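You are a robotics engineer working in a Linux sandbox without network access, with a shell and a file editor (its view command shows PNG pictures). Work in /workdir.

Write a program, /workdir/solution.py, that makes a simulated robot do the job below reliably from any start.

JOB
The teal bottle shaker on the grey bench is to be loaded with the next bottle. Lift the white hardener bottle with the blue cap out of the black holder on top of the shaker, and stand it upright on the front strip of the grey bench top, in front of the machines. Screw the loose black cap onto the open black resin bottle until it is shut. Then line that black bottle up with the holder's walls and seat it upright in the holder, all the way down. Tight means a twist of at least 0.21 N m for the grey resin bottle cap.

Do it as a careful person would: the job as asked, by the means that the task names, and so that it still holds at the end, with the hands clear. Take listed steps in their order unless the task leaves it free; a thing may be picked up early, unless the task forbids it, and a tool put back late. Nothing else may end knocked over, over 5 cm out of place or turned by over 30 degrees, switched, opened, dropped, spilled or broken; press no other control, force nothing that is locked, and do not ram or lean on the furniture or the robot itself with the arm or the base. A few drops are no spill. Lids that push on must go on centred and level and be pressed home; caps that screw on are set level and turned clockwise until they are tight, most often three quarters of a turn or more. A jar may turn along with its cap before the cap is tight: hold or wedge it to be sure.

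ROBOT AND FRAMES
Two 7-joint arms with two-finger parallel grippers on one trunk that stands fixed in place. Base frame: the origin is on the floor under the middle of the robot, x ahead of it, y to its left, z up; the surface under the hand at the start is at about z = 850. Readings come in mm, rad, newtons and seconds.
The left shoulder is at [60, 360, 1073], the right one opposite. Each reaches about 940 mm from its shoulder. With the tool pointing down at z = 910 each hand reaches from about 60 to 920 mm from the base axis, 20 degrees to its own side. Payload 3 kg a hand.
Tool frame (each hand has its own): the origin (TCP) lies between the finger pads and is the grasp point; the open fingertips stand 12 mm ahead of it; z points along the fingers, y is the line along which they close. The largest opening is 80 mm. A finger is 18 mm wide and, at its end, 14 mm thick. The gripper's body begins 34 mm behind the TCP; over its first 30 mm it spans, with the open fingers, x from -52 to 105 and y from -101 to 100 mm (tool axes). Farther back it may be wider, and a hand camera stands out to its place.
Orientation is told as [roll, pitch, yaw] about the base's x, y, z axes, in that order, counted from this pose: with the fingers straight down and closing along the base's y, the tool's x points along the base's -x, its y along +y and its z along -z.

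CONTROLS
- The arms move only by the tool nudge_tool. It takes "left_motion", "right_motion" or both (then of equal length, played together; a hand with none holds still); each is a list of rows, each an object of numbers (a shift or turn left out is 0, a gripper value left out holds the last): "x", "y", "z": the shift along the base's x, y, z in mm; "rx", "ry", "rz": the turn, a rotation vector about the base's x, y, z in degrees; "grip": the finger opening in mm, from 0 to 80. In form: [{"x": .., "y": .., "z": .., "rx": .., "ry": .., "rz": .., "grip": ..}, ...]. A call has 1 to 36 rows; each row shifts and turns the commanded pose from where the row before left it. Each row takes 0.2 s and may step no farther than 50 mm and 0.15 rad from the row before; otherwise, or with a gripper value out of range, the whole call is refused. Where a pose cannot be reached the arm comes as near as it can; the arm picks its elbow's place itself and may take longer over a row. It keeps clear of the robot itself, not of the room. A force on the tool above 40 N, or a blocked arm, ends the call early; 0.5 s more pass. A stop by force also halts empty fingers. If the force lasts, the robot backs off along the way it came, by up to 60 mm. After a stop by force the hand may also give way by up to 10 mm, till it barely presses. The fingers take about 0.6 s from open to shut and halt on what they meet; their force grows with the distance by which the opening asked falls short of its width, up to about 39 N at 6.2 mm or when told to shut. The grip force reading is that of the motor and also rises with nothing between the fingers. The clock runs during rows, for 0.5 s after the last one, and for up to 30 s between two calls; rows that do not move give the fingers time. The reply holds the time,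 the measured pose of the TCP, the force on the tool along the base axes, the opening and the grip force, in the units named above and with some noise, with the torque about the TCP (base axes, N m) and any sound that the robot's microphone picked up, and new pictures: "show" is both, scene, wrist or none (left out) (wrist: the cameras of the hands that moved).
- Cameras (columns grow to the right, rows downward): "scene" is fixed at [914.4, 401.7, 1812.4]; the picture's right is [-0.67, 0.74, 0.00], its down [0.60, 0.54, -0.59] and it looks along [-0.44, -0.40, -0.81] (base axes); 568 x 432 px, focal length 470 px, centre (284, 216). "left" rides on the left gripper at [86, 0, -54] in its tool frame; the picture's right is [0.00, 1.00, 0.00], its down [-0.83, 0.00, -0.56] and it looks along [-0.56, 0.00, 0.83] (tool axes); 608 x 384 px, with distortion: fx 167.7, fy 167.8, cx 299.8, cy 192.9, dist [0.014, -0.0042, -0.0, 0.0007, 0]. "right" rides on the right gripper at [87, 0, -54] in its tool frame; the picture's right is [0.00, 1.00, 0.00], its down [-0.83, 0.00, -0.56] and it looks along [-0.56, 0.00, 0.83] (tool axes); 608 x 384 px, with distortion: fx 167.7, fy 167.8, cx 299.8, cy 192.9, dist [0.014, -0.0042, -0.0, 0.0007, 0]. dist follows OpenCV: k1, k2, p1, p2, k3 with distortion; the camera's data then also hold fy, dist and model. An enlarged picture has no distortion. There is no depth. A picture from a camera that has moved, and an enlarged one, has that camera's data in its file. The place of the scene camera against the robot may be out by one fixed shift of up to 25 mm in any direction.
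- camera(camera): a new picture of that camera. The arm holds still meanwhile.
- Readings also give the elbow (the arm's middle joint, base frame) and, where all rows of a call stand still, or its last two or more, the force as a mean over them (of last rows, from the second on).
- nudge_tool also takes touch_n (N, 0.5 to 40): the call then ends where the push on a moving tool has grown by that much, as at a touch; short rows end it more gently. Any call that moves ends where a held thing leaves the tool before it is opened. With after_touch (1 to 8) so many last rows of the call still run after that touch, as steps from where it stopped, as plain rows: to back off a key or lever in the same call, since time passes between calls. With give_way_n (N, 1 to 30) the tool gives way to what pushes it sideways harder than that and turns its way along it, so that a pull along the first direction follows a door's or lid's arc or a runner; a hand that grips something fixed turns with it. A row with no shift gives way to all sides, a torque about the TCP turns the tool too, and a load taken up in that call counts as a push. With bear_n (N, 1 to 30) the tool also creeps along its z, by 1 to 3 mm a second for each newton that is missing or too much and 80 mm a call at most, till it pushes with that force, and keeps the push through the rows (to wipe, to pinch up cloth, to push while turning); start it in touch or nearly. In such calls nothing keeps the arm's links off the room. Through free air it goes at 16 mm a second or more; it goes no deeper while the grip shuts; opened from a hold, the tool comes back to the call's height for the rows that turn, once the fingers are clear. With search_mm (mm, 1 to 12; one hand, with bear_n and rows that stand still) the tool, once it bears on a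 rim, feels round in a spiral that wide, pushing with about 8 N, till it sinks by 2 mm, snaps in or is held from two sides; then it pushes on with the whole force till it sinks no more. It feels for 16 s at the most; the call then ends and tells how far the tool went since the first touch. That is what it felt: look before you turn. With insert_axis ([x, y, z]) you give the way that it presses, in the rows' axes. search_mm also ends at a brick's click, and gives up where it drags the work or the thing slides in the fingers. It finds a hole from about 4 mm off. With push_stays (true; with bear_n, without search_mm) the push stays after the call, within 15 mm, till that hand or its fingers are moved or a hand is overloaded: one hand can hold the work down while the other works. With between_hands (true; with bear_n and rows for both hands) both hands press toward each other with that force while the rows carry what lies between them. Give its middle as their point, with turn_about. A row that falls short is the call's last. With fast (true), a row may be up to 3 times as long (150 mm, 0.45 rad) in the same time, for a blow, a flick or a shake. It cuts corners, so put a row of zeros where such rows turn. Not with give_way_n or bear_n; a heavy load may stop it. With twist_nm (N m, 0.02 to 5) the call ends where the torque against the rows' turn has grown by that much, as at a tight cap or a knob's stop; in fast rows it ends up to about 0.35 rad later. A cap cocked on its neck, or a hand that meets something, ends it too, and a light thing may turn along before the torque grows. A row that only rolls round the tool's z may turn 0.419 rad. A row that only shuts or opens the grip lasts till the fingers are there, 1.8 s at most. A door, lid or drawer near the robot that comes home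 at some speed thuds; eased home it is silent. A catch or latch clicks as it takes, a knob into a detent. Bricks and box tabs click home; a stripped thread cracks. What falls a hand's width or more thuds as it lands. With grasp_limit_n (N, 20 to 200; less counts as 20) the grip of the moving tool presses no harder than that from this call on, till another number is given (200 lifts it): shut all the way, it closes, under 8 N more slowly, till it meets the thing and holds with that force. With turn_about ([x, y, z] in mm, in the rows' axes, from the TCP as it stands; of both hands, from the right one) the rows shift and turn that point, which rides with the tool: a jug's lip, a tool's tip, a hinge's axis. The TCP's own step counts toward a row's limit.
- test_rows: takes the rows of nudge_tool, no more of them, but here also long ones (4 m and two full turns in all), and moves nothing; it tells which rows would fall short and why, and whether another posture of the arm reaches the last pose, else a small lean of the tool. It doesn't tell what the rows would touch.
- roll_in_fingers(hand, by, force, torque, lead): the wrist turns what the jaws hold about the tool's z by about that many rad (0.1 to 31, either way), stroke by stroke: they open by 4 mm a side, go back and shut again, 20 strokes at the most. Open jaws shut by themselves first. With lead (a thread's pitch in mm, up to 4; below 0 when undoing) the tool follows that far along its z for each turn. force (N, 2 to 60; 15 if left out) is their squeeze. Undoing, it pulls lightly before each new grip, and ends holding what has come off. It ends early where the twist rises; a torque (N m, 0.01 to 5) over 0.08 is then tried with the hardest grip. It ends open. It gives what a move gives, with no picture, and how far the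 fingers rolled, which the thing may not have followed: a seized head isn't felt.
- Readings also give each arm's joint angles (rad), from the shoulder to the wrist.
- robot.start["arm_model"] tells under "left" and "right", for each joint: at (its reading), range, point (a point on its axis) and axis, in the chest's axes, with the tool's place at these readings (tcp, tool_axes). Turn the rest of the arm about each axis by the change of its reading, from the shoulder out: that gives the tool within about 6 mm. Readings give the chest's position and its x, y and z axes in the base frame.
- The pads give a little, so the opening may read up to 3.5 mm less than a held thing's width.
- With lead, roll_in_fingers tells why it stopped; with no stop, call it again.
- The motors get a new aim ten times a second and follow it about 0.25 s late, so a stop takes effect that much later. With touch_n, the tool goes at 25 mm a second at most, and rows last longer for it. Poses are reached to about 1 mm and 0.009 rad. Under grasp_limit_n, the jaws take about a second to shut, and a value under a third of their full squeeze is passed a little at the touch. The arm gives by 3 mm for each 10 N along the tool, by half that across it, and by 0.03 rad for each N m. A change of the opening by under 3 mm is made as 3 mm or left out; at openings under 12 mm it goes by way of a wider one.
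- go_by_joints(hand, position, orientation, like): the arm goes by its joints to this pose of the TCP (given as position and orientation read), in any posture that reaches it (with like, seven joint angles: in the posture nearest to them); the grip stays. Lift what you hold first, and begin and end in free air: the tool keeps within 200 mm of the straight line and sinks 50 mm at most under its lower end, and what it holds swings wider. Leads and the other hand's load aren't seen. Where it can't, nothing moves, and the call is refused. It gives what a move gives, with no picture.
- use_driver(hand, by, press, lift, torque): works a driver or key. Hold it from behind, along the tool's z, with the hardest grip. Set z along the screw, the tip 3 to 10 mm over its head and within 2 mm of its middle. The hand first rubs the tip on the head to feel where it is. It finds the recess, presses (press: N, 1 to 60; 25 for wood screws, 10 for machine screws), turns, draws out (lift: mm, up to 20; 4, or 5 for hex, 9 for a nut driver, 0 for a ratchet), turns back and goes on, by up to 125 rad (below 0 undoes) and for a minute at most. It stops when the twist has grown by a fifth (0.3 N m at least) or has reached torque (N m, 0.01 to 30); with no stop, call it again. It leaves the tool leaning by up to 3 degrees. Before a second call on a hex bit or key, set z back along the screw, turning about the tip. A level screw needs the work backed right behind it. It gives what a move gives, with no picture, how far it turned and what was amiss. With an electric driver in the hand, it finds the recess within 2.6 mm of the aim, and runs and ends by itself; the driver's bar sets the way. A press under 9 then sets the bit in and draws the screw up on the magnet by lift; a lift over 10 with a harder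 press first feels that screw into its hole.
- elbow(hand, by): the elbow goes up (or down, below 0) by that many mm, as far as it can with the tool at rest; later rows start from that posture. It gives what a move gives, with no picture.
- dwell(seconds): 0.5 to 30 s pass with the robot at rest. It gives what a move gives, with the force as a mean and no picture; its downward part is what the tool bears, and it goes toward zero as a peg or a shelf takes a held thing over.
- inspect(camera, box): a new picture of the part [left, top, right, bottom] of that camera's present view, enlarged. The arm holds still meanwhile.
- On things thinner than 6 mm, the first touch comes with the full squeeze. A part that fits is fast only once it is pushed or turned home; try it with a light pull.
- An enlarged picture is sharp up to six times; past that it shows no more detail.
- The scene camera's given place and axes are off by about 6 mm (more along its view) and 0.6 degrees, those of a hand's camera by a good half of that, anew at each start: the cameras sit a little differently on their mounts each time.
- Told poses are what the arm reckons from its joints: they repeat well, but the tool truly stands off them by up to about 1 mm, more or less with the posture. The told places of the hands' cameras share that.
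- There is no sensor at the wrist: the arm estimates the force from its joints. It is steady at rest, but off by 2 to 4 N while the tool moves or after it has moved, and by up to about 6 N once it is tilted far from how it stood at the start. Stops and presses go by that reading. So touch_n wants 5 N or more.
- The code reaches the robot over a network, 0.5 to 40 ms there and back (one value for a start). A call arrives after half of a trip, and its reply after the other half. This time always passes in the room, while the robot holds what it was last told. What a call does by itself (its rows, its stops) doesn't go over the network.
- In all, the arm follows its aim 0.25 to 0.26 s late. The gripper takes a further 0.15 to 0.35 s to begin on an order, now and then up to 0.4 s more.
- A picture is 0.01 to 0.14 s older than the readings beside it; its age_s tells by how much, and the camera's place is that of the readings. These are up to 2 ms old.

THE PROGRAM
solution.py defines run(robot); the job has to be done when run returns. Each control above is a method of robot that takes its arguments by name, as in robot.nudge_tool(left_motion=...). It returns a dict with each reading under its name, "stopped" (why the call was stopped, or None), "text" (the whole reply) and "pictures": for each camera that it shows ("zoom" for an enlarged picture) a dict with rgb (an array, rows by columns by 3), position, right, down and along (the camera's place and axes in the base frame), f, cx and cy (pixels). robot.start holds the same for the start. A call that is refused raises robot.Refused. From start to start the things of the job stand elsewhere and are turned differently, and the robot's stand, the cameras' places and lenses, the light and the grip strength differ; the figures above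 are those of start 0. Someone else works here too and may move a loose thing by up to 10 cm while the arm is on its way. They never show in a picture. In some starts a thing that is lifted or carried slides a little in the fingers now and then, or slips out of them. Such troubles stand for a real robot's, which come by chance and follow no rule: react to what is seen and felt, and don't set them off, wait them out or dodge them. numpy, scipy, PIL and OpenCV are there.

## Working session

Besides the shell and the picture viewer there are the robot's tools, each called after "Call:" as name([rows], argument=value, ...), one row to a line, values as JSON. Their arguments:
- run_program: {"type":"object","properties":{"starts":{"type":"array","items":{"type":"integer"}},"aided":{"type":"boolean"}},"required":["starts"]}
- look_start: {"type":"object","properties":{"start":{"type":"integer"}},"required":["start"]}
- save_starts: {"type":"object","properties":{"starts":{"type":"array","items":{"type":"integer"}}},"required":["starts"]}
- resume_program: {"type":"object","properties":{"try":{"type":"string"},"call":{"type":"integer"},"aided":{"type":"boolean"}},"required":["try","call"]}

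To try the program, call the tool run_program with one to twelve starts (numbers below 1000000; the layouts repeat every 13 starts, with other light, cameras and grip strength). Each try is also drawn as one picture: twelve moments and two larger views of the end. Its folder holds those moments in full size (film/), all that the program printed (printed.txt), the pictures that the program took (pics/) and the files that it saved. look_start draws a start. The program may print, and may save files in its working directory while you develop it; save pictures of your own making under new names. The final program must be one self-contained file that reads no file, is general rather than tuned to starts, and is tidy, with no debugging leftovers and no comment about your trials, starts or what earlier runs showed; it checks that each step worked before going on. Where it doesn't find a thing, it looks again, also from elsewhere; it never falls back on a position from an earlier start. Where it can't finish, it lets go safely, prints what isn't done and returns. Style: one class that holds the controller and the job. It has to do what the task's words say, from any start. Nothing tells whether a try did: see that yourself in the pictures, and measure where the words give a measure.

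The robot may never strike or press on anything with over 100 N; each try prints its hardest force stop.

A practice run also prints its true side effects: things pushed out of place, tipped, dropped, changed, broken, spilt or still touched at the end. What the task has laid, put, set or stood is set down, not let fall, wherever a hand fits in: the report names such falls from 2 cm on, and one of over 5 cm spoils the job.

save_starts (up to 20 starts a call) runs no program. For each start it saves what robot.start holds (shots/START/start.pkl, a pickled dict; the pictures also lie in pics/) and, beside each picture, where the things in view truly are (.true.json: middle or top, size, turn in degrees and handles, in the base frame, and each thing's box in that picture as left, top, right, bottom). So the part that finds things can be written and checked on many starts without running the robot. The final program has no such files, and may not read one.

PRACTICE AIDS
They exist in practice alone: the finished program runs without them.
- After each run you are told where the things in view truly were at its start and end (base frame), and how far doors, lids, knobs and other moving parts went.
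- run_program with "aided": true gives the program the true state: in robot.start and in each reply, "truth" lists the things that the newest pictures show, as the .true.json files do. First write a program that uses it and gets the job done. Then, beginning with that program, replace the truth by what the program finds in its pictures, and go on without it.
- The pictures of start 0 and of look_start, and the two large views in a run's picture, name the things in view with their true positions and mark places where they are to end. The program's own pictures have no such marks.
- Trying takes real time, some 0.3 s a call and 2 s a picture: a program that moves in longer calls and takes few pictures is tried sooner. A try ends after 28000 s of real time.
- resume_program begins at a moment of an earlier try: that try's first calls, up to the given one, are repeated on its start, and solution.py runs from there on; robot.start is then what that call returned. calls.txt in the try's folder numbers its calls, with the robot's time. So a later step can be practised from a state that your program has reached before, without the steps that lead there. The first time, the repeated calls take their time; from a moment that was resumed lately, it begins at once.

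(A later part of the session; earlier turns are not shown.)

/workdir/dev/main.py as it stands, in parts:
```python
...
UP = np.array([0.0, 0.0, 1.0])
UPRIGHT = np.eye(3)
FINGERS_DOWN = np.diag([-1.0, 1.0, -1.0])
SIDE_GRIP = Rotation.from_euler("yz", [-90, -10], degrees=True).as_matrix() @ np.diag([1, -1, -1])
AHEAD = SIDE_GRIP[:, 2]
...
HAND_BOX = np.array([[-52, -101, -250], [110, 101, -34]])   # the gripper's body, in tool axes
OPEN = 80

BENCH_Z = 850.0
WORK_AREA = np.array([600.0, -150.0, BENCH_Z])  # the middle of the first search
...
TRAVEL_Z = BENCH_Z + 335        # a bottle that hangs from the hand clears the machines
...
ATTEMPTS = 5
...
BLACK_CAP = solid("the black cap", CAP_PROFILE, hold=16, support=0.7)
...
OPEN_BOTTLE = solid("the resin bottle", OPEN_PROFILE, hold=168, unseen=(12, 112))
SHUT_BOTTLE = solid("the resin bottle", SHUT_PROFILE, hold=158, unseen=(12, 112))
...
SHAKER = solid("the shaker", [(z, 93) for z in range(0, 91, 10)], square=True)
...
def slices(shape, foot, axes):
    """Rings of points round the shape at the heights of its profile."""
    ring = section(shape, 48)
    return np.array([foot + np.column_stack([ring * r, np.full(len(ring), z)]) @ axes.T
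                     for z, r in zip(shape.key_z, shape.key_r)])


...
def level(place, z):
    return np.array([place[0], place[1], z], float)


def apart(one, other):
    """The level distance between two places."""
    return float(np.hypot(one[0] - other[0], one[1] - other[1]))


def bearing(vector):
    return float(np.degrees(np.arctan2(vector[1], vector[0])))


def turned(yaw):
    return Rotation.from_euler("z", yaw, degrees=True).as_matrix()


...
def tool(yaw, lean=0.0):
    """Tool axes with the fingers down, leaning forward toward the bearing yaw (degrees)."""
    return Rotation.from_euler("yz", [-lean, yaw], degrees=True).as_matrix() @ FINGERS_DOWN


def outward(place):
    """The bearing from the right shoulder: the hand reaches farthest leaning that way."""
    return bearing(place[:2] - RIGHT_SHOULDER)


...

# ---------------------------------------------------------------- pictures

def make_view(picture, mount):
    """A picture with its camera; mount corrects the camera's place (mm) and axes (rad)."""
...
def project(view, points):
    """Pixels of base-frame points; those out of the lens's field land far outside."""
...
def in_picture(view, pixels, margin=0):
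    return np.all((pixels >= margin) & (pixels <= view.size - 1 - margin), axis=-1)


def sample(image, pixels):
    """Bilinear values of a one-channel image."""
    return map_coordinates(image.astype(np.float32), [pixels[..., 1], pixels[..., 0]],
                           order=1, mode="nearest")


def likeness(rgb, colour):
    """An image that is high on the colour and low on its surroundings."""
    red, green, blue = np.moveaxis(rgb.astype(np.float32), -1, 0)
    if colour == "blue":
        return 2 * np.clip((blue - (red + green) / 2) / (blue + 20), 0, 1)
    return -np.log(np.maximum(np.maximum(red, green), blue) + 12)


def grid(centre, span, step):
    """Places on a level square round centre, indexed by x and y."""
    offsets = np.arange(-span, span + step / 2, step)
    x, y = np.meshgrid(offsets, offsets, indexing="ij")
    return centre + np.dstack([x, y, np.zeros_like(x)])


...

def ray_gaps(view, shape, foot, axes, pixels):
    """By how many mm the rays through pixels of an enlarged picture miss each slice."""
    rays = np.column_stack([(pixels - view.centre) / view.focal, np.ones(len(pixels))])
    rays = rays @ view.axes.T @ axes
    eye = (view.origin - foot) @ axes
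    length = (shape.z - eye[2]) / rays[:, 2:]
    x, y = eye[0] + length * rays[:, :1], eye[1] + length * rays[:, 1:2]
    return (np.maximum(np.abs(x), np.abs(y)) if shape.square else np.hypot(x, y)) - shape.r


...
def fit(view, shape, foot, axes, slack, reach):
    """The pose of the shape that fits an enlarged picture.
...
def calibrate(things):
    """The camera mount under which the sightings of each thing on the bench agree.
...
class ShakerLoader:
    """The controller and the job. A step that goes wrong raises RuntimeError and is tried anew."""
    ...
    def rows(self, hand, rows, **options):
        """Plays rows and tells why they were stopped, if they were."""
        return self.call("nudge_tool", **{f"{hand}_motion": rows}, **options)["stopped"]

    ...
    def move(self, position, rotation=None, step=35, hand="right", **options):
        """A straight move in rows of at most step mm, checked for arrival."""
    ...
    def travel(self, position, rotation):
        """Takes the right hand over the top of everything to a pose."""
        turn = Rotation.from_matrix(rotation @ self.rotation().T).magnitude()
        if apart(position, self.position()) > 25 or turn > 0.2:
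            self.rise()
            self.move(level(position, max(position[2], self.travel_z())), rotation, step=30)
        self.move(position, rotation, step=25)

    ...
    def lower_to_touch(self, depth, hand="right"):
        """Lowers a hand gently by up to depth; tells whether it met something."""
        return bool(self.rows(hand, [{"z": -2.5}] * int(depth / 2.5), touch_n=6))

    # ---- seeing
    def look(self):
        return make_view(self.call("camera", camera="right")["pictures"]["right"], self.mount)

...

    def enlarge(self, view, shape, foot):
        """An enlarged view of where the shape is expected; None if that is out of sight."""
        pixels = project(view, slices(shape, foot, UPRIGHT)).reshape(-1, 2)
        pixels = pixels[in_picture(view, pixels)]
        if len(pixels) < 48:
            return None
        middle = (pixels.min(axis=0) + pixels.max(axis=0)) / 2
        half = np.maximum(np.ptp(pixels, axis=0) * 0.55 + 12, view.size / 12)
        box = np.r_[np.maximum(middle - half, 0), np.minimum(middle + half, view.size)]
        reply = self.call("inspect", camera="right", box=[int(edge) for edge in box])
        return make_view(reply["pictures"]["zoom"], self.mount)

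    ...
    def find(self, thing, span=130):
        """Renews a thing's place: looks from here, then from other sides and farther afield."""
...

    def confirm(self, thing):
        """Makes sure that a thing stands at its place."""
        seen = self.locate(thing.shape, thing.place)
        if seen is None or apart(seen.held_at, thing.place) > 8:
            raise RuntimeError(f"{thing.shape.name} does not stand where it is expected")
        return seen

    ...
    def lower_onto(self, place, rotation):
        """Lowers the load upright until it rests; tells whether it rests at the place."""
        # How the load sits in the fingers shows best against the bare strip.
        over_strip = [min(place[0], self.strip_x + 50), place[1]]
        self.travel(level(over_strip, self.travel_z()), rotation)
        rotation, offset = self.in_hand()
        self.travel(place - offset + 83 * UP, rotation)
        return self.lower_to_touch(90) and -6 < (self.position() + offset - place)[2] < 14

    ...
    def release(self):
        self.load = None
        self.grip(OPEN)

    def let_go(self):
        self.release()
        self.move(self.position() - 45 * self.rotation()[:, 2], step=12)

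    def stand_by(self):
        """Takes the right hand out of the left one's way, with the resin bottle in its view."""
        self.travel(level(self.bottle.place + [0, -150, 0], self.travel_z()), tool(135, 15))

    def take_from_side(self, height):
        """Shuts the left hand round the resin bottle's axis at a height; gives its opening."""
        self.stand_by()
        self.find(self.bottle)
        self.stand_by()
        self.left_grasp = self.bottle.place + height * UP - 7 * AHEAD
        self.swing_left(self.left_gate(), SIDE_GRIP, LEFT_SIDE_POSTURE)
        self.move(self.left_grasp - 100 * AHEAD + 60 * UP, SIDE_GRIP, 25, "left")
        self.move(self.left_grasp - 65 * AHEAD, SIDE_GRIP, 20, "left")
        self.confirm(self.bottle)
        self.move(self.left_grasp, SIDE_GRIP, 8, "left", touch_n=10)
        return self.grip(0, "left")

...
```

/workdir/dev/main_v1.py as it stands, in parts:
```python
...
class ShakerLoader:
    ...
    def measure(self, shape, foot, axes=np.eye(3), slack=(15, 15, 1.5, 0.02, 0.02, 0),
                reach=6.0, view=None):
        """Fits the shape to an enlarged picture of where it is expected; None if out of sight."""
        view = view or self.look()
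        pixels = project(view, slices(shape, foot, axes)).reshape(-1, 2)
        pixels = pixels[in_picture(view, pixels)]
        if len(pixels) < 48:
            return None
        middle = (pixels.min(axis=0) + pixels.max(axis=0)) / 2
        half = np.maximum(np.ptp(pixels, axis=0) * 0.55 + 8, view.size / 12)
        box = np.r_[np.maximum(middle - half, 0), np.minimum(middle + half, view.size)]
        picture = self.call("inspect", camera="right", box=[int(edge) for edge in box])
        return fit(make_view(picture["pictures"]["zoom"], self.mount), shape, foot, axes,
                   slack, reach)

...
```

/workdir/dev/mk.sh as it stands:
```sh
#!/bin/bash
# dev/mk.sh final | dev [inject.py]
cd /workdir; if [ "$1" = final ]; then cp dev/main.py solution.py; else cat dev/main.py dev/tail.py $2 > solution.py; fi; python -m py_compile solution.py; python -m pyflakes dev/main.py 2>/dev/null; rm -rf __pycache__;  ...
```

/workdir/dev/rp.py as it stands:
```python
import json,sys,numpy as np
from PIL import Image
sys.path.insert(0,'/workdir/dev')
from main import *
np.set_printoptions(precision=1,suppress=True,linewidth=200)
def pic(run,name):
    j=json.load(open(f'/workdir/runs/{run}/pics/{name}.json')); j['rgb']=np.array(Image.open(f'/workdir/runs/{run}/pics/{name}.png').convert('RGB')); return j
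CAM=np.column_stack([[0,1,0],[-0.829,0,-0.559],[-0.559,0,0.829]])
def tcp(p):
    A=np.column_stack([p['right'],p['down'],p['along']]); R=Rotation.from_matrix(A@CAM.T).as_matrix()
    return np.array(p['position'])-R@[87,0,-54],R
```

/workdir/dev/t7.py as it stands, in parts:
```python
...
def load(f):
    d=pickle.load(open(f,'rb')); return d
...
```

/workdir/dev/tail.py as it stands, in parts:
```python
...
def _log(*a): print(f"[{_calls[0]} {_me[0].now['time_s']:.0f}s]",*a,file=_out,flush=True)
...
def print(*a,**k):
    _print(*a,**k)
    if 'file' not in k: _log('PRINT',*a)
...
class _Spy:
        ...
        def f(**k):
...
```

View /tmp/o.png

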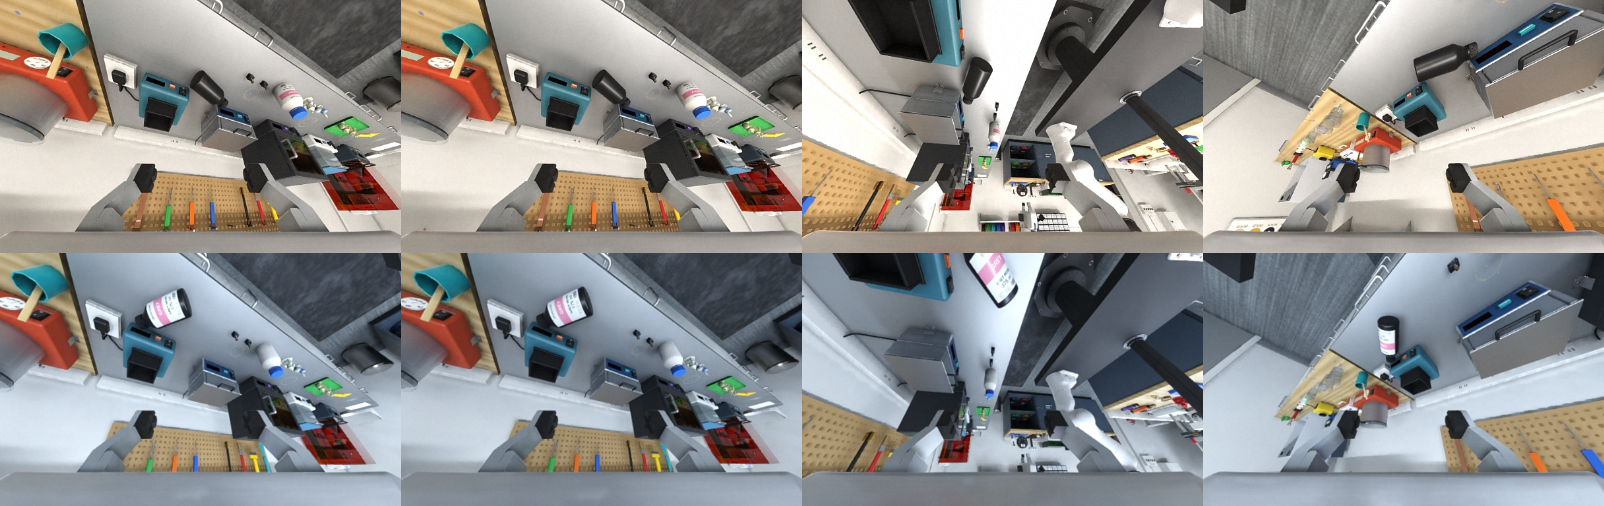

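```bash
cd /workdir && python - <<'E'
s=open('dev/main.py').read()
def rep(a,b):
    global s
    assert s.count(a)==1,(a,s.count(a)); s=s.replace(a,b)
rep('''def ray_gaps(view''','''def lying_poses(view, shape, near, span):
    """Up to three poses in which the black shape may lie on the bench round near, best first."""
    image = likeness(view.rgb, shape.colour)
    z = shape.z[(shape.z < shape.unseen[0]) | (shape.z > shape.unseen[1])][3::4]
    places = grid(level(near, BENCH_Z + shape.radius), span, 4.0).reshape(-1, 3)
    pixels = project(view, places)
    shade = sample(image, pixels)
    places = places[in_picture(view, pixels) & (shade > np.median(shade) + 0.5)]
    found = []
    for yaw in range(0, 360, 5):
        axes = turned(yaw) @ LYING
        side = np.cross(axes[:, 2], places - view.origin)[:, None]
        side /= np.linalg.norm(side, axis=2, keepdims=True)
        spine = places[:, None] + (z - shape.hold)[:, None] * axes[:, 2]
        radii = np.interp(z, shape.z, shape.r)[:, None]
        inside, outside = (np.hstack([sample(image, project(view, spine + sign * reach * side))
                                      for sign in (1, -1)]) for reach in (radii - 5, radii + 5))
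        scores = np.clip((inside - outside) / 0.6, 0, 1).mean(axis=1)
        if scores.max(initial=0) > 0.3:
            found.append((scores.max(), places[np.argmax(scores)] - shape.hold * axes[:, 2], axes))
    return [(foot, axes) for _, foot, axes in sorted(found, key=lambda entry: -entry[0])[:3]]


def ray_gaps(view''')
rep('''UPRIGHT = np.eye(3)
''','''UPRIGHT = np.eye(3)
LYING = Rotation.from_euler("y", 90, degrees=True).as_matrix()
''')
open('dev/main.py','w').write(s)
E
cat > /tmp/t.py <<'E'
import sys,time,glob; sys.path.insert(0,'/workdir/dev')
from rp import *
import main
for run,near,foot,b,m in (('023_start403',[600,-120,850],(641,-107),70,np.zeros(6)),('024_start420',[600,-85,850],(549,-125),-42,np.r_[-2.7,3.5,.7,np.radians([.27,.26,-.14])])):
    for n in sorted(f.split('/')[-1][:-4] for f in glob.glob(f'runs/{run}/pics/*_right.png'))[-4:]:
        v=make_view(pic(run,n),m); t=time.time(); P=lying_poses(v,SHUT_BOTTLE,np.array(near,float),300)
        print(run,n,'%.1fs'%(time.time()-t),[((f[:2]-foot).round().tolist(),round((bearing(a[:,2])-b+180)%360-180)) for f,a in P])
        if P:
            s=fit(v,SHUT_BOTTLE,*P[0],(1,10,10,0.1,0.01,0),8); print('     fit',s.foot-[*foot,886],round(bearing(s.axes[:,2])-b,1),'sup %.2f'%s.support)
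E
python /tmp/t.py
```

```text
023_start403 224_right 1.5s [([1.0, 7.0], 0), ([-12.0, 8.0], -5), ([32.0, 90.0], -10)]
     fit [-0.7  4.3 -0.7] 0.5 sup 0.84
023_start403 226_right 1.5s [([1.0, 7.0], 0), ([32.0, 90.0], -10), ([-12.0, 8.0], -5)]
     fit [-0.4  4.1 -0.4] 0.5 sup 0.81
023_start403 232_right 1.6s [([1.0, 11.0], 0), ([10.0, 6.0], 5), ([-12.0, 12.0], -5)]
     fit [-1.2  0.8  0.3] 0.8 sup 0.96
023_start403 239_right 1.0s [([5.0, 7.0], 0), ([-8.0, 12.0], -5), ([10.0, -6.0], 5)]
     fit [ 1.5  4.9 -0.1] 0.9 sup 0.59
024_start420 224_right 1.2s [([6.0, -6.0], 2), ([311.0, -112.0], -93), ([46.0, -33.0], 7)]
     fit [ 3.9 -1.7 -0. ] 0.6 sup 0.69
024_start420 227_right 1.2s [([6.0, -6.0], 2), ([311.0, -112.0], -93), ([46.0, -33.0], 7)]
     fit [ 3.8 -1.9 -0.3] 0.6 sup 0.70
024_start420 232_right 1.0s [([-147.0, -89.0], 172), ([-154.0, -97.0], 167), ([-118.0, -201.0], 117)]
     fit [-149.9  -93.5    0.2] 171.0 sup 0.15
024_start420 239_right 0.7s [([10.0, -10.0], 2), ([120.0, -248.0], 122), ([133.0, -245.0], 127)]
     fit [ 4.1 -0.6 -0.7] 0.6 sup 0.78
```

```bash
cd /workdir && python - <<'E'
s=open('dev/main.py').read()
def rep(a,b):
    global s
    assert s.count(a)==1,(a,s.count(a)); s=s.replace(a,b)
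rep('''# ---------------------------------------------------------------- pictures
''','''def body_grip(bottle, front_x):
    """The TCP position and yaw for a lying bottle's body that keep the hand short of front_x.

    Grips with the camera on the side of the cap come first. None if there is no room."""
    corners = np.array(list(product(*HAND_BOX.T)))
    for side, height in product((180, 0), (70, 85, 60, 95, 45)):
        yaw = (bearing(bottle.axes[:, 2]) + side + 100) % 360 - 100
        position = bottle.foot + height * bottle.axes[:, 2] + PALM_ROOM * UP
        reach = (position + corners @ tool(yaw).T)[:, 0].max()
        if -55 < yaw < 215 and reach < front_x and (height >= 60 or side == 0):
            return position, yaw
    return None


# ---------------------------------------------------------------- pictures
''')
rep('''OPEN = 80
''','''OPEN = 80
PALM_ROOM = 7                   # the TCP stops short of a bottle's axis, for the palm to clear it
''')
rep('- 7 * AHEAD','- PALM_ROOM * AHEAD')
rep('''        return bool(self.rows(hand, [{"z": -2.5}] * int(depth / 2.5), touch_n=6))
''','''        count = min(int(depth / 2.5), 36)
        return bool(self.rows(hand, [{"z": -depth / count}] * count, touch_n=6))
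''')
rep('self.lower_to_touch(90)','self.lower_to_touch(100)')
rep('''    def enlarge(self, view, shape, foot):''','''    def enlarge(self, view, shape, foot, axes=UPRIGHT):''')
rep('slices(shape, foot, UPRIGHT)).reshape(-1, 2)','slices(shape, foot, axes)).reshape(-1, 2)')
rep('''    def confirm(self, thing):''','''    def find_lying(self):
        """The resin bottle where it lies on the bench."""
        shape, near = SHUT_BOTTLE, [self.strip_x + 40, self.bottle.place[1]]
        for yaw in (20, 100, -40):
            self.travel(level(near, TRAVEL_Z), tool(yaw))
            view = self.look()
            for foot, axes in lying_poses(view, shape, near, 320):
                zoom = self.enlarge(view, shape, foot, axes)
                seen = zoom and fit(zoom, shape, foot, axes, (1, 10, 10, 0.1, 0.01, 0), 8)
                if seen and seen.support > 0.55:
                    self.bottle.place = level(seen.held_at, BENCH_Z)
                    return seen
        raise RuntimeError("the resin bottle is nowhere to be seen")

    def confirm(self, thing):''')
rep('''    def stand_by(self):''','''    def drag(self, top, shift):
        """Presses the shut fingertips on a thing's top, and draws them along by a level shift."""
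        self.travel(top + 35 * UP, tool(0, 30))
        self.grip(0)
        if self.lower_to_touch(30):
            self.rows("right", [{"x": shift[0] / 12, "y": shift[1] / 12}] * 12 + [{}])
        self.move(self.position() + 30 * UP, step=8)
        self.release()

    def stand_up(self):
        """Stands the toppled resin bottle up on the strip in front of the shaker.

        One that lies too near the machines is first rolled toward the robot. One that can only
        be taken with the camera on the side of its foot is first laid down again, turned."""
        for _ in range(ATTEMPTS):
            bottle = self.find_lying()
            _, across, along = bottle.axes.T
            grip = body_grip(bottle, self.holder[0] - SHAKER.radius)
            if grip is None:
                back = -np.sign(across[0]) * across
                self.drag(bottle.foot + 65 * along + bottle.shape.radius * UP - 10 * back, 55 * back)
                continue
            position, yaw = grip
            ready = tool(yaw)[:, 0] @ along > 0
            self.travel(level(position, TRAVEL_Z), tool(80))
            self.travel(position + 50 * UP, tool(yaw))
            self.move(position, tool(yaw), step=8, touch_n=10)
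            if not 64 < self.grip(0) < 76:
                raise RuntimeError("the fingers missed the lying bottle")
            spot = np.array([self.strip_x, self.holder[1], position[2] + 62])
            try:
                self.move(position + 62 * UP, tool(yaw), step=10)
                for rotation in (tool(yaw), tool(80), tool(135), tool(135, -90 * ready)):
                    self.move(spot, rotation, step=15)
            finally:
                if self.now["right_grip_width"] > 64:
                    self.lower_to_touch(75)
                self.let_go()
                self.travel(level(self.position(), TRAVEL_Z), tool(135))
            self.bottle.place = level(spot, BENCH_Z)
            if ready:
                return
        raise RuntimeError("the hand does not get at the toppled resin bottle")

    def stand_by(self):''')
rep('''        self.find(self.bottle)
        yaw = outward(self.holder)
''','''        try:
            self.find(self.bottle)
        except RuntimeError:
            self.stand_up()
            self.find(self.bottle)
        yaw = outward(self.holder)
''')
open('dev/main.py','w').write(s)
E
cat > dev/inj_resume.py <<'E'

# resume in seat_bottle after the resin bottle's slip: STATE = {bottle start place: (mount, X0, Y0)}
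def _survey(self):
    tcp=self.position(); key=min(STATE,key=lambda k: apart(k,tcp)); m,X0,Y0=STATE[key]
    self.left_parked=list(self.now["left_joint angles"]); self.mount=np.r_[m[:3],np.radians(m[3:])]
    self.bottle.place=level(tcp,850); self.bottle.shape=SHUT_BOTTLE; self.cap.place=np.array([X0-10.,Y0-610,850])
    self.holder=np.array([X0+230.,Y0-550,946]); self.strip_x=X0; self.hardener.place=np.array([X0+1.,Y0-122,850]); self.unloaded=True
ShakerLoader.survey=_survey
ShakerLoader.shut_bottle=lambda self: None
_uh=ShakerLoader.unload_hardener; _first=[1]
def _unload(self):
    if _first: _first.pop(); return
    _uh(self)
ShakerLoader.unload_hardener=_unload
def INJECT(me,robot,control,k,where):
    if 'stand_up' in where and control=='nudge_tool': _log('R',where.split('stand_up')[-1],me.position(),np.round(me.now['right_joint angles'],2).tolist(),me.now['right_grip_width'],me.now['right_contact_force'])
E
python - <<'E'
import sys,glob; sys.path.insert(0,'/workdir/dev')
from rp import *
# re-derive the mount of 023_start403 from its survey pictures
run='023_start403'; names=sorted(f.split('/')[-1][:-4] for f in glob.glob(f'runs/{run}/pics/*_zoom.png'))[2:10]
caps=[];bots=[]
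for i,n in enumerate(names):
    sh,pl=(BLACK_CAP,[550,-250,850.]) if i%2==0 else (OPEN_BOTTLE,[589,-120,850.])
    s=fit(make_view(pic(run,n),np.zeros(6)),sh,np.array(pl),UPRIGHT,(15,15,1.5,.02,.02,0),8); (caps if i%2==0 else bots).append(s)
m,w=calibrate([caps,bots]); print(m[:3],np.degrees(m[3:]).round(2).tolist(),w)
E
```

```text
[-2.2 -2.1  2.4] [-0.11, -0.04, 0.13] 0.2085733644248393
```

```bash
cd /workdir && cat > dev/state.py <<'E'
STATE={(589,-120):([-2.2,-2.1,2.4,-0.11,-0.04,0.13],560,360),(564,-86):([-2.7,3.5,0.7,0.27,0.26,-0.14],560,360)}
E
cat dev/inj_resume.py dev/state.py > /tmp/i.py; dev/mk.sh dev /tmp/i.py
```

```text
1058 solution.py
dev/main.py: 684 long
```

Call:
resume_program(try="024_start420", call=137, aided=true)

```text
start 420: the program ran to its end; ended at 366 s after 99 calls; force stops 0; side effects: none; picture: runs/025_start420/film.png
truly, at the start (base frame, mm): hardener bottle middle [790.0, -190.0, 1020.0], turned 90.0 degrees; resin bench front edge top [560.0, 360.0, 850.0], turned -90.0 degrees; grey resin bottle middle [564.0, -86.0, 934.0], turned -156.0 degrees; ultrasonic cleaner lid middle [804.0, 130.0, 1005.0], turned to -0.0 degrees (shut 0.0, open 95.0); hardener bottle cap middle [790.0, -190.0, 1087.0], turned 90.0 degrees; ultrasonic cleaner power switch middle [724.0, 200.0, 902.0], turned to -7.0 degrees (shut -7.0, open 7.0); ultrasonic cleaner clean button middle [724.0, 155.0, 898.0], slid to -0.0 (shut 0.0, open 3.0); curing chamber door middle [712.0, 466.0, 1044.0], turned to 0.0 degrees (shut 0.0, open 110.0); sooty hot end middle [570.0, 150.0, 873.0], turned -90.0 degrees; grey resin bottle cap middle [550.0, -250.0, 860.0], turned 90.0 degrees; sooty hot end middle [570.0, 80.0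, 873.0], turned -90.0 degrees; bottle shaker mix button middle [695.0, -175.0, 898.0], slid to -0.0 (shut 0.0, open 3.0); bottle shaker holder middle [790.0, -190.0, 960.0], slid to -0.0 (shut -8.0, open 8.0); bottle shaker power switch middle [695.0, -135.0, 902.0], turned to -7.0 degrees (shut -7.0, open 7.0); stirring stick middle [696.0, -460.0, 920.0], turned 90.0 degrees
truly, at the end (base frame, mm): hardener bottle middle [564.0, 237.0, 924.0], turned 126.0 degrees; resin bench front edge top [560.0, 360.0, 850.0], turned -90.0 degrees; grey resin bottle middle [789.0, -191.0, 1030.0], turned -89.0 degrees; hardener bottle cap middle [564.0, 237.0, 991.0], turned 126.0 degrees; sooty hot end middle [570.0, 150.0, 873.0], turned -90.0 degrees; sooty hot end middle [570.0, 80.0, 873.0], turned -90.0 degrees; ultrasonic cleaner lid middle [804.0, 130.0, 1005.0], turned to -0.0 degrees (shut 0.0, open 95.0); ultrasonic cleaner clean button middle [724.0, 155.0, 898.0], slid to -0.0 (shut 0.0, open 3.0); ultrasonic cleaner power switch middle [724.0, 200.0, 902.0], turned to -7.0 degrees (shut -7.0, open 7.0); curing chamber door middle [712.0, 466.0, 1044.0], turned to 0.0 degrees (shut 0.0, open 110.0); washed resin rabbit middle [564.0, 510.0, 882.0], turned -90.0 degrees
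truly, parts that move: ultrasonic cleaner lid turns from 0 (shut) to 95 (open) degrees: -0 at the start, -0 to -0 on the way, -0 at the end; ultrasonic cleaner power switch turns from -7 (shut) to 7 (open) degrees: -7 at the start, -7 to -7 on the way, -7 at the end; ultrasonic cleaner clean button slides from 0 (shut) to 3 (open) mm: -0 at the start, -0 to -0 on the way, -0 at the end; curing chamber door turns from 0 (shut) to 110 (open) degrees: 0 at the start, 0 to 0 on the way, 0 at the end; bottle shaker mix button slides from 0 (shut) to 3 (open) mm: -0 at the start, -0 to -0 on the way, -0 at the end; bottle shaker holder slides from -8 (shut) to 8 (open) mm: -0 at the start, -0 to 0.2 on the way, 0.1 at the end; bottle shaker power switch turns from -7 (shut) to 7 (open) degrees: -7 at the start, -7 to -7 on the way, -7 at the end; vacuum pot power switch turns from -7 (shut) to 7 (open) degrees: -7 at the start, -7 to -7 on the way, -7 at the end
The shaker is loaded.
```

```bash
cd /workdir && grep -E "stand_up|NOW|PRINT| R " runs/025_start420/log.txt | cut -c1-200
```

```text
[24 225s] R >find_lying>travel [ 518.2  -45.5 1229.5] [0.66, -0.07, 0.05, 1.78, -0.34, 1.38, 1.46] 80.1 [0.5, 0.4, -2.7]
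[25 228s] R >find_lying>travel [ 600.   -84.4 1185.2] [0.52, 0.14, -0.06, 1.6, 0.0, 1.4, 0.12] 80.1 [-1.1, 1.7, -1.2]
[27 229s] fit8 seat_bottle>stand_up>find_lying resin bottle [ 552.4 -126.3  885.1] d0 [-2.5  4.2 -0.8] tilt 89.9 sup 0.98 err [  58.7  -50.  -107.7] ttilt 90
[28 229s] R >travel [ 599.9  -84.2 1185.3] [0.52, 0.14, -0.06, 1.6, 0.0, 1.4, 0.12] 80.1 [-1.1, 1.8, -1.2]
[29 233s] R >travel [ 587.1 -156.6 1184.7] [0.43, 0.01, -0.06, 1.77, -0.0, 1.37, -1.03] 80.1 [-0.5, 0.7, -1.5]
[30 234s] R >travel [ 586.1 -155.5 1184.7] [0.43, 0.0, -0.06, 1.77, -0.0, 1.37, -1.03] 80.1 [-0.5, 1.0, -1.6]
[31 238s] R >travel [ 585.6 -155.5 1184.5] [0.41, 0.0, -0.04, 1.78, -0.0, 1.36, 1.1] 80.1 [0.1, 1.7, -1.8]
[32 241s] R  [ 587.  -156.4  942.7] [0.49, 0.22, -0.12, 2.15, 0.04, 0.78, 1.06] 80.1 [0.5, 1.1, -1.1]
[33 244s] R >grip [ 586.7 -156.5  892.3] [0.48, 0.31, -0.12, 2.17, 0.06, 0.67, 1.04] 80.1 [1.6, 1.9, -0.3]
[34 245s] R  [ 586.6 -156.6  892.3] [0.48, 0.31, -0.12, 2.17, 0.06, 0.67, 1.05] 69.7 [1.0, 0.9, 0.0]
[34 247s] NOW grey resin bottle [ 609. -179.  932.] was [ 612. -181.  885.] tilt 112
[35 247s] R  [ 585.4 -156.3  954.2] [0.49, 0.19, -0.12, 2.14, 0.04, 0.81, 1.07] 68.9 [-1.3, 1.9, -6.0]
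[35 249s] NOW grey resin bottle [ 584. -212.  933.] was [ 609. -179.  932.] tilt 111
[36 249s] R  [ 560.1 -189.8  954.1] [0.47, 0.1, -0.14, 2.27, 0.01, 0.77, 1.04] 68.9 [1.7, 1.2, -6.1]
[36 253s] NOW grey resin bottle [ 566. -159.  933.] was [ 584. -212.  933.] tilt 111
[37 253s] R  [ 560.5 -190.1  954.6] [0.34, 0.1, -0.01, 2.27, 0.01, 0.78, -1.07] 68.9 [-1.1, 1.8, -5.6]
[37 256s] NOW grey resin bottle [ 537. -168.  932.] was [ 566. -159.  933.] tilt 111
[38 256s] R  [ 559.6 -189.8  953.2] [0.28, 0.1, 0.04, 2.28, -0.0, 0.76, -2.03] 68.9 [-1.0, 0.2, -4.9]
[39 257s] R >lower_to_touch [ 559.8 -190.1  953.9] [0.28, 0.1, 0.04, 2.27, -0.01, 0.77, -2.03] 68.9 [-0.8, -0.2, -5.8]
[39 260s] NOW grey resin bottle [ 536. -169.  899.] was [ 537. -168.  933.] tilt 110
[39 260s] nudge_tool seat_bottle>stand_up>lower_to_touch [ 560.1 -190.9  919.6] w 68.9 ['stopped in row 16 (right hand): the force on the tool changed by as much as was asked; the commanded pose now '
[40 260s] R >let_go>release>grip [ 560.1 -190.9  919.6] [0.28, 0.16, 0.04, 2.29, -0.01, 0.69, -2.03] 68.9 [0.2, 3.2, -6.4]
[40 262s] NOW grey resin bottle [ 547. -179.  886.] was [ 536. -169.  899.] tilt 90
[41 262s] R >let_go [ 559.7 -190.3  919.7] [0.28, 0.16, 0.04, 2.29, -0.02, 0.69, -2.02] 79.8 [-0.3, 1.5, -2.4]
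[42 264s] R >travel [ 559.4 -189.6  964.9] [0.28, 0.08, 0.05, 2.26, -0.01, 0.8, -2.02] 79.8 [-0.8, 1.0, -2.5]
[43 266s] R >find_lying>travel [ 559.7 -189.7 1185.6] [0.27, -0.11, 0.05, 1.9, 0.01, 1.35, -2.04] 79.8 [0.0, 0.5, -1.8]
[44 270s] R >find_lying>travel [ 600.3 -189.6 1184.9] [0.22, 0.01, 0.09, 1.76, 0.0, 1.37, -0.04] 79.8 [-0.9, 0.8, -1.3]
[46 271s] fit9 seat_bottle>stand_up>find_lying resin bottle [ 607.8 -238.2  884.3] d0 [ 0.1  3.8 -1.6] tilt 89.8 sup 0.92 err [ -51.6   51.9 -108.3] ttilt 90
[47 271s] R >travel [ 600.1 -190.5 1185. ] [0.22, 0.01, 0.09, 1.76, 0.0, 1.37, -0.04] 79.8 [0.2, 1.6, -0.9]
[48 276s] R >travel [ 557.7 -188.8 1184.8] [0.25, -0.12, 0.08, 1.91, 0.01, 1.35, -1.07] 79.8 [-0.1, 0.9, -1.8]
[49 276s] R >travel [ 558.  -188.7 1185.5] [0.25, -0.12, 0.08, 1.91, 0.01, 1.35, -1.07] 79.8 [-0.3, 1.0, -0.9]
[50 281s] R >travel [ 558.2 -189.2 1185.5] [0.14, -0.12, 0.18, 1.91, 0.02, 1.34, 1.09] 79.8 [-1.4, 1.4, -0.2]
[51 284s] R  [ 557.4 -188.5  942. ] [0.15, 0.12, 0.18, 2.29, -0.04, 0.74, 1.13] 79.8 [-0.9, 1.2, -1.0]
[52 286s] R >grip [ 558.9 -189.2  891.8] [0.16, 0.22, 0.17, 2.3, -0.07, 0.63, 1.16] 79.8 [0.9, 2.6, -0.2]
[53 288s] R  [ 558.6 -189.5  891.7] [0.16, 0.22, 0.17, 2.3, -0.06, 0.62, 1.16] 68.9 [2.1, 2.4, -0.1]
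[53 290s] NOW grey resin bottle [ 546. -178.  946.] was [ 547. -179.  885.] tilt 91
[54 290s] R  [ 558.1 -189.5  952.5] [0.15, 0.1, 0.18, 2.28, -0.03, 0.77, 1.13] 68.9 [-1.6, 1.6, -5.8]
[55 291s] R  [ 560.  -189.1  953.3] [0.15, 0.1, 0.18, 2.27, -0.03, 0.77, 1.13] 68.9 [-1.3, 2.4, -6.2]
[55 296s] NOW grey resin bottle [ 556. -209.  947.] was [ 548. -179.  947.] tilt 91
[56 296s] R  [ 559.8 -192.   953.8] [0.04, 0.1, 0.29, 2.27, -0.04, 0.78, -1.03] 68.9 [-0.3, 0.4, -7.0]
[56 298s] NOW grey resin bottle [ 571. -202.  947.] was [ 556. -209.  947.] tilt 91
[57 298s] R  [ 559.7 -189.8  953.9] [-0.01, 0.1, 0.34, 2.27, -0.05, 0.77, -1.99] 68.9 [0.6, 1.6, -5.1]
[57 302s] NOW grey resin bottle [ 565. -196.  966.] was [ 571. -202.  947.] tilt 2
[58 302s] R >lower_to_touch [ 559.7 -189.4  953.7] [0.43, 0.38, 0.31, 2.31, -1.68, 1.64, -0.48] 68.9 [2.0, 1.0, -3.7]
[58 305s] NOW grey resin bottle [ 565. -197.  935.] was [ 565. -196.  966.] tilt 2
[58 305s] nudge_tool seat_bottle>stand_up>lower_to_touch [ 560.4 -189.9  922.3] w 68.9 ['stopped in row 15 (right hand): the force on the tool changed by as much as was asked; the commanded pose now '
[59 305s] R >let_go>release>grip [ 560.4 -189.9  922.3] [0.44, 0.47, 0.3, 2.29, -1.7, 1.66, -0.43] 68.9 [0.4, -1.2, -3.3]
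[60 307s] R >let_go [ 560.4 -189.9  922.4] [0.44, 0.47, 0.3, 2.29, -1.7, 1.66, -0.43] 80.1 [0.3, -1.2, 0.2]
[61 308s] R >travel>rise [ 528.2 -158.2  922.3] [0.49, 0.47, 0.34, 2.29, -1.61, 1.72, -0.42] 80.1 [1.4, 0.0, -1.8]
[62 311s] R >travel [ 528.3 -157.9 1185.3] [0.45, -0.13, 0.36, 2.32, -1.52, 1.57, -0.95] 80.1 [0.6, -1.4, -1.3]
[63 315s] R >travel [ 528.1 -157.9 1185.4] [0.48, -0.17, -0.07, 1.96, -0.01, 1.34, -1.94] 80.1 [-2.3, 1.1, -2.5]
[99 366s] PRINT The shaker is loaded.
```

View /workdir/runs/025_start420/film.png

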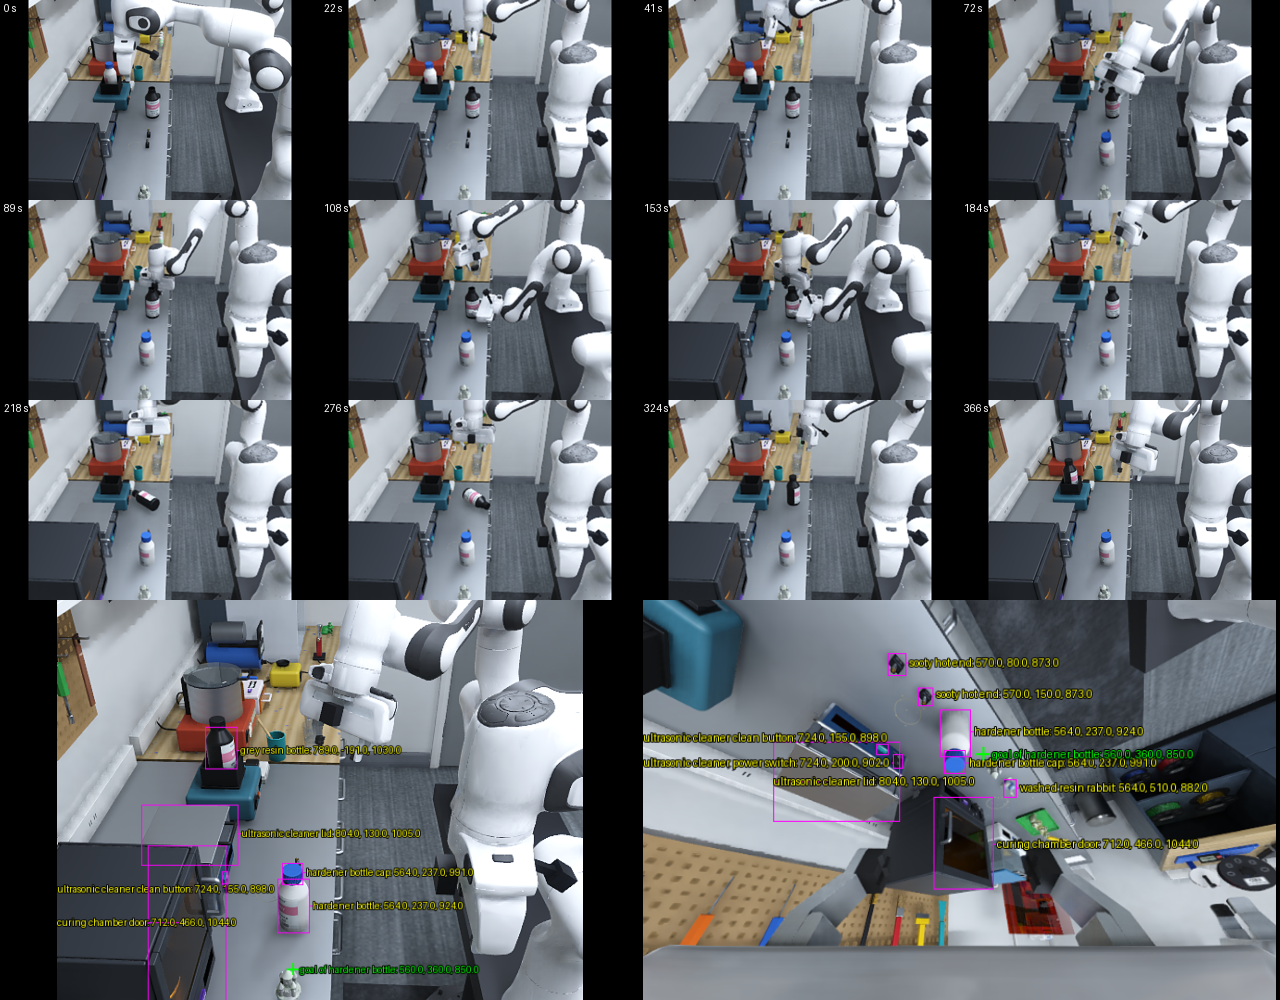

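Call:
resume_program(try="023_start403", call=136, aided=true)

```text
start 403: the program ran to its end; ended at 502 s after 186 calls; force stops 0; side effects: none; picture: runs/026_start403/film.png
truly, at the start (base frame, mm): hardener bottle middle [789.0, -198.0, 1020.0], turned -97.0 degrees; resin bench front edge top [560.0, 360.0, 850.0], turned -90.0 degrees; grey resin bottle middle [589.0, -120.0, 934.0], turned 54.0 degrees; hardener bottle cap middle [789.0, -198.0, 1087.0], turned -97.0 degrees; ultrasonic cleaner lid middle [804.0, 130.0, 1005.0], turned to -0.0 degrees (shut 0.0, open 95.0); sooty hot end middle [570.0, 150.0, 873.0], turned -90.0 degrees; sooty hot end middle [570.0, 80.0, 873.0], turned -90.0 degrees; grey resin bottle cap middle [550.0, -250.0, 860.0], turned 90.0 degrees; ultrasonic cleaner clean button middle [724.0, 155.0, 898.0], slid to -0.0 (shut 0.0, open 3.0); ultrasonic cleaner power switch middle [723.0, 200.0, 902.0], turned to -7.0 degrees (shut -7.0, open 7.0); bottle shaker holder middle [790.0, -190.0, 960.0], slid to -0.0 (shut -8.0, open 8.0); bottle shaker mix button middle [695.0, -175.0, 898.0], slid to -0.0 (shut 0.0, open 3.0); bottle shaker power switch middle [695.0, -135.0, 902.0], turned to -7.0 degrees (shut -7.0, open 7.0); bottle shaker plug middle [740.0, -345.0, 882.0], turned 90.0 degrees; stirring stick middle [696.0, -460.0, 920.0], turned 90.0 degrees; stirrer pot middle [680.0, -460.0, 890.0], turned 90.0 degrees
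truly, at the end (base frame, mm): hardener bottle middle [560.0, 238.0, 924.0], turned -59.0 degrees; resin bench front edge top [560.0, 360.0, 850.0], turned -90.0 degrees; grey resin bottle middle [790.0, -190.0, 1030.0], turned -179.0 degrees; hardener bottle cap middle [560.0, 238.0, 991.0], turned -59.0 degrees; sooty hot end middle [570.0, 150.0, 873.0], turned -90.0 degrees; sooty hot end middle [570.0, 80.0, 873.0], turned -90.0 degrees; ultrasonic cleaner lid middle [804.0, 130.0, 1005.0], turned to -0.0 degrees (shut 0.0, open 95.0); ultrasonic cleaner clean button middle [724.0, 155.0, 898.0], slid to -0.0 (shut 0.0, open 3.0); ultrasonic cleaner power switch middle [723.0, 200.0, 902.0], turned to -7.0 degrees (shut -7.0, open 7.0); curing chamber door middle [712.0, 466.0, 1044.0], turned to 0.0 degrees (shut 0.0, open 110.0); washed resin rabbit middle [564.0, 510.0, 882.0], turned -90.0 degrees
truly, parts that move: ultrasonic cleaner lid turns from 0 (shut) to 95 (open) degrees: -0 at the start, -0 to -0 on the way, -0 at the end; ultrasonic cleaner clean button slides from 0 (shut) to 3 (open) mm: -0 at the start, -0 to -0 on the way, -0 at the end; ultrasonic cleaner power switch turns from -7 (shut) to 7 (open) degrees: -7 at the start, -7 to -7 on the way, -7 at the end; bottle shaker holder slides from -8 (shut) to 8 (open) mm: -0 at the start, -0 to -0 on the way, 0 at the end; bottle shaker mix button slides from 0 (shut) to 3 (open) mm: -0 at the start, -0 to -0 on the way, -0 at the end; bottle shaker power switch turns from -7 (shut) to 7 (open) degrees: -7 at the start, -7 to -7 on the way, -7 at the end; vacuum pot power switch turns from -7 (shut) to 7 (open) degrees: -7 at the start, -7 to -7 on the way, -7 at the end; vacuum pot lid turns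 from 0 (shut) to 100 (open) degrees: -0 at the start, -0 to -0 on the way, -0 at the end
Could not seat the resin bottle in the holder: the hand does not get at the toppled resin bottle
The shaker is loaded.
```

```bash
cd /workdir && grep -E "stand_up|NOW|PRINT" runs/026_start403/log.txt | sed 's/seat_bottle>stand_up>//; s/the force on the tool changed.*//; s/grey resin bottle//; s/err \[.*//' | cut -c1-150; python - <<'E'
import sys,pickle,glob; sys.path.insert(0,'/workdir/dev')
from rp import *
for f in sorted(glob.glob('runs/026_start403/f*.pkl')):
    d=pickle.load(open(f,'rb'))
    if 'find_lying' in d['where']: print(d['foot'],round(bearing(d['axes'][:,2])),d['truth']['centre'])
E
```

```text
[29 225s] fit10 find_lying resin bottle [ 641.7 -104.6  884.5] d0 [-0.3  1.7 -1.4] tilt 89.9 sup 0.97 
[33 236s] NOW  [666. -26. 885.] was [670. -28. 886.] tilt 90
[33 236s] nudge_tool drag>lower_to_touch [672.8 -47.  934.6] w 0.0 ['stopped in row 12 (right hand): 
[41 247s] fit11 find_lying resin bottle [ 638.1 -104.2  883.5] d0 [ 0.2  0.3 -2.4] tilt 89.7 sup 1.00 
[45 258s] nudge_tool drag>lower_to_touch [669.6 -45.3 934.9] w 0.0 ['stopped in row 11 (right hand): 
[53 270s] fit12 find_lying resin bottle [ 638.5 -103.9  884.2] d0 [ 4.6  0.1 -1.7] tilt 89.8 sup 0.85 
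[57 281s] nudge_tool drag>lower_to_touch [670.2 -46.5 934.8] w 0.0 ['stopped in row 11 (right hand): 
[58 284s] NOW  [671. -29. 886.] was [666. -27. 885.] tilt 90
[65 293s] fit13 find_lying resin bottle [ 644.2 -106.8  883.5] d0 [-1.7  0.8 -2.4] tilt 89.7 sup 0.99 
[69 304s] NOW  [666. -27. 885.] was [671. -29. 886.] tilt 90
[69 304s] nudge_tool drag>lower_to_touch [675.6 -48.7 933.9] w 0.0 ['stopped in row 11 (right hand): 
[70 307s] NOW  [639. -16. 886.] was [666. -27. 885.] tilt 90
[77 315s] fit14 find_lying resin bottle [608.4 -92.7 883.4] d0 [-1.6 -2.  -2.5] tilt 89.7 sup 0.99 
[81 326s] NOW  [631. -13. 885.] was [636. -15. 886.] tilt 90
[81 326s] nudge_tool drag>lower_to_touch [640.6 -34.6 933.1] w 0.0 ['stopped in row 12 (right hand): 
[82 329s] NOW  [601.  -2. 886.] was [631. -13. 885.] tilt 90
[85 334s] PRINT Could not seat the resin bottle in the holder: the hand does not get at the toppled resin bottle
[108 355s] fit22 find_lying resin bottle [570.5 -78.6 883.2] d0 [-3.5 -2.  -2.7] tilt 89.6 sup 1.00 
[112 366s] nudge_tool drag>lower_to_touch [601.4 -20.9 934.7] w 0.0 ['stopped in row 11 (right hand): 
[113 369s] NOW  [579.   6. 885.] was [596.   0. 885.] tilt 90
[120 378s] fit23 find_lying resin bottle [551.3 -71.8 883.5] d0 [ 1.4  2.5 -2.4] tilt 89.7 sup 0.85 
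[126 392s] NOW  [579.   5. 947.] was [580.   6. 885.] tilt 90
[127 395s] NOW  [ 566. -174.  943.] was [579.   5. 947.] tilt 90
[129 399s] NOW  [ 549. -177.  943.] was [ 563. -173.  943.] tilt 90
[131 405s] NOW  [ 549. -177.  885.] was [ 549. -177.  944.] tilt 90
[131 405s] nudge_tool lower_to_touch [ 560.6 -189.   894.8] w 68.9 ['stopped in row 26 (right hand): 
[138 416s] fit24 find_lying resin bottle [ 609.2 -234.5  884.2] d0 [ 1.5  2.2 -1.7] tilt 89.8 sup 0.88 
[145 435s] NOW  [ 549. -175.  943.] was [ 550. -176.  885.] tilt 90
[147 440s] NOW  [ 558. -204.  943.] was [ 550. -178.  944.] tilt 90
[148 443s] NOW  [ 572. -200.  944.] was [ 558. -204.  943.] tilt 90
[149 446s] NOW  [ 567. -196.  969.] was [ 572. -200.  944.] tilt 0
[150 450s] NOW  [ 568. -196.  934.] was [ 567. -196.  969.] tilt 0
[150 450s] nudge_tool lower_to_touch [ 560.6 -188.6  919.2] w 68.9 ['stopped in row 16 (right hand): 
[151 451s] NOW  [ 562. -199.  934.] was [ 568. -196.  934.] tilt 0
[186 502s] PRINT The shaker is loaded.
[ 641.7 -104.6  884.5] 70 [670.0, -28.0, 886.0]
[ 638.1 -104.2  883.5] 70 [666.0, -27.0, 886.0]
[ 638.5 -103.9  884.2] 70 [666.0, -27.0, 885.0]
[ 644.2 -106.8  883.5] 70 [671.0, -29.0, 886.0]
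[608.4 -92.7 883.4] 70 [636.0, -15.0, 886.0]
[570.5 -78.6 883.2] 70 [598.0, -1.0, 886.0]
[551.3 -71.8 883.5] 70 [579.0, 6.0, 885.0]
[ 609.2 -234.5  884.2] 135 [550.0, -177.0, 886.0]
```

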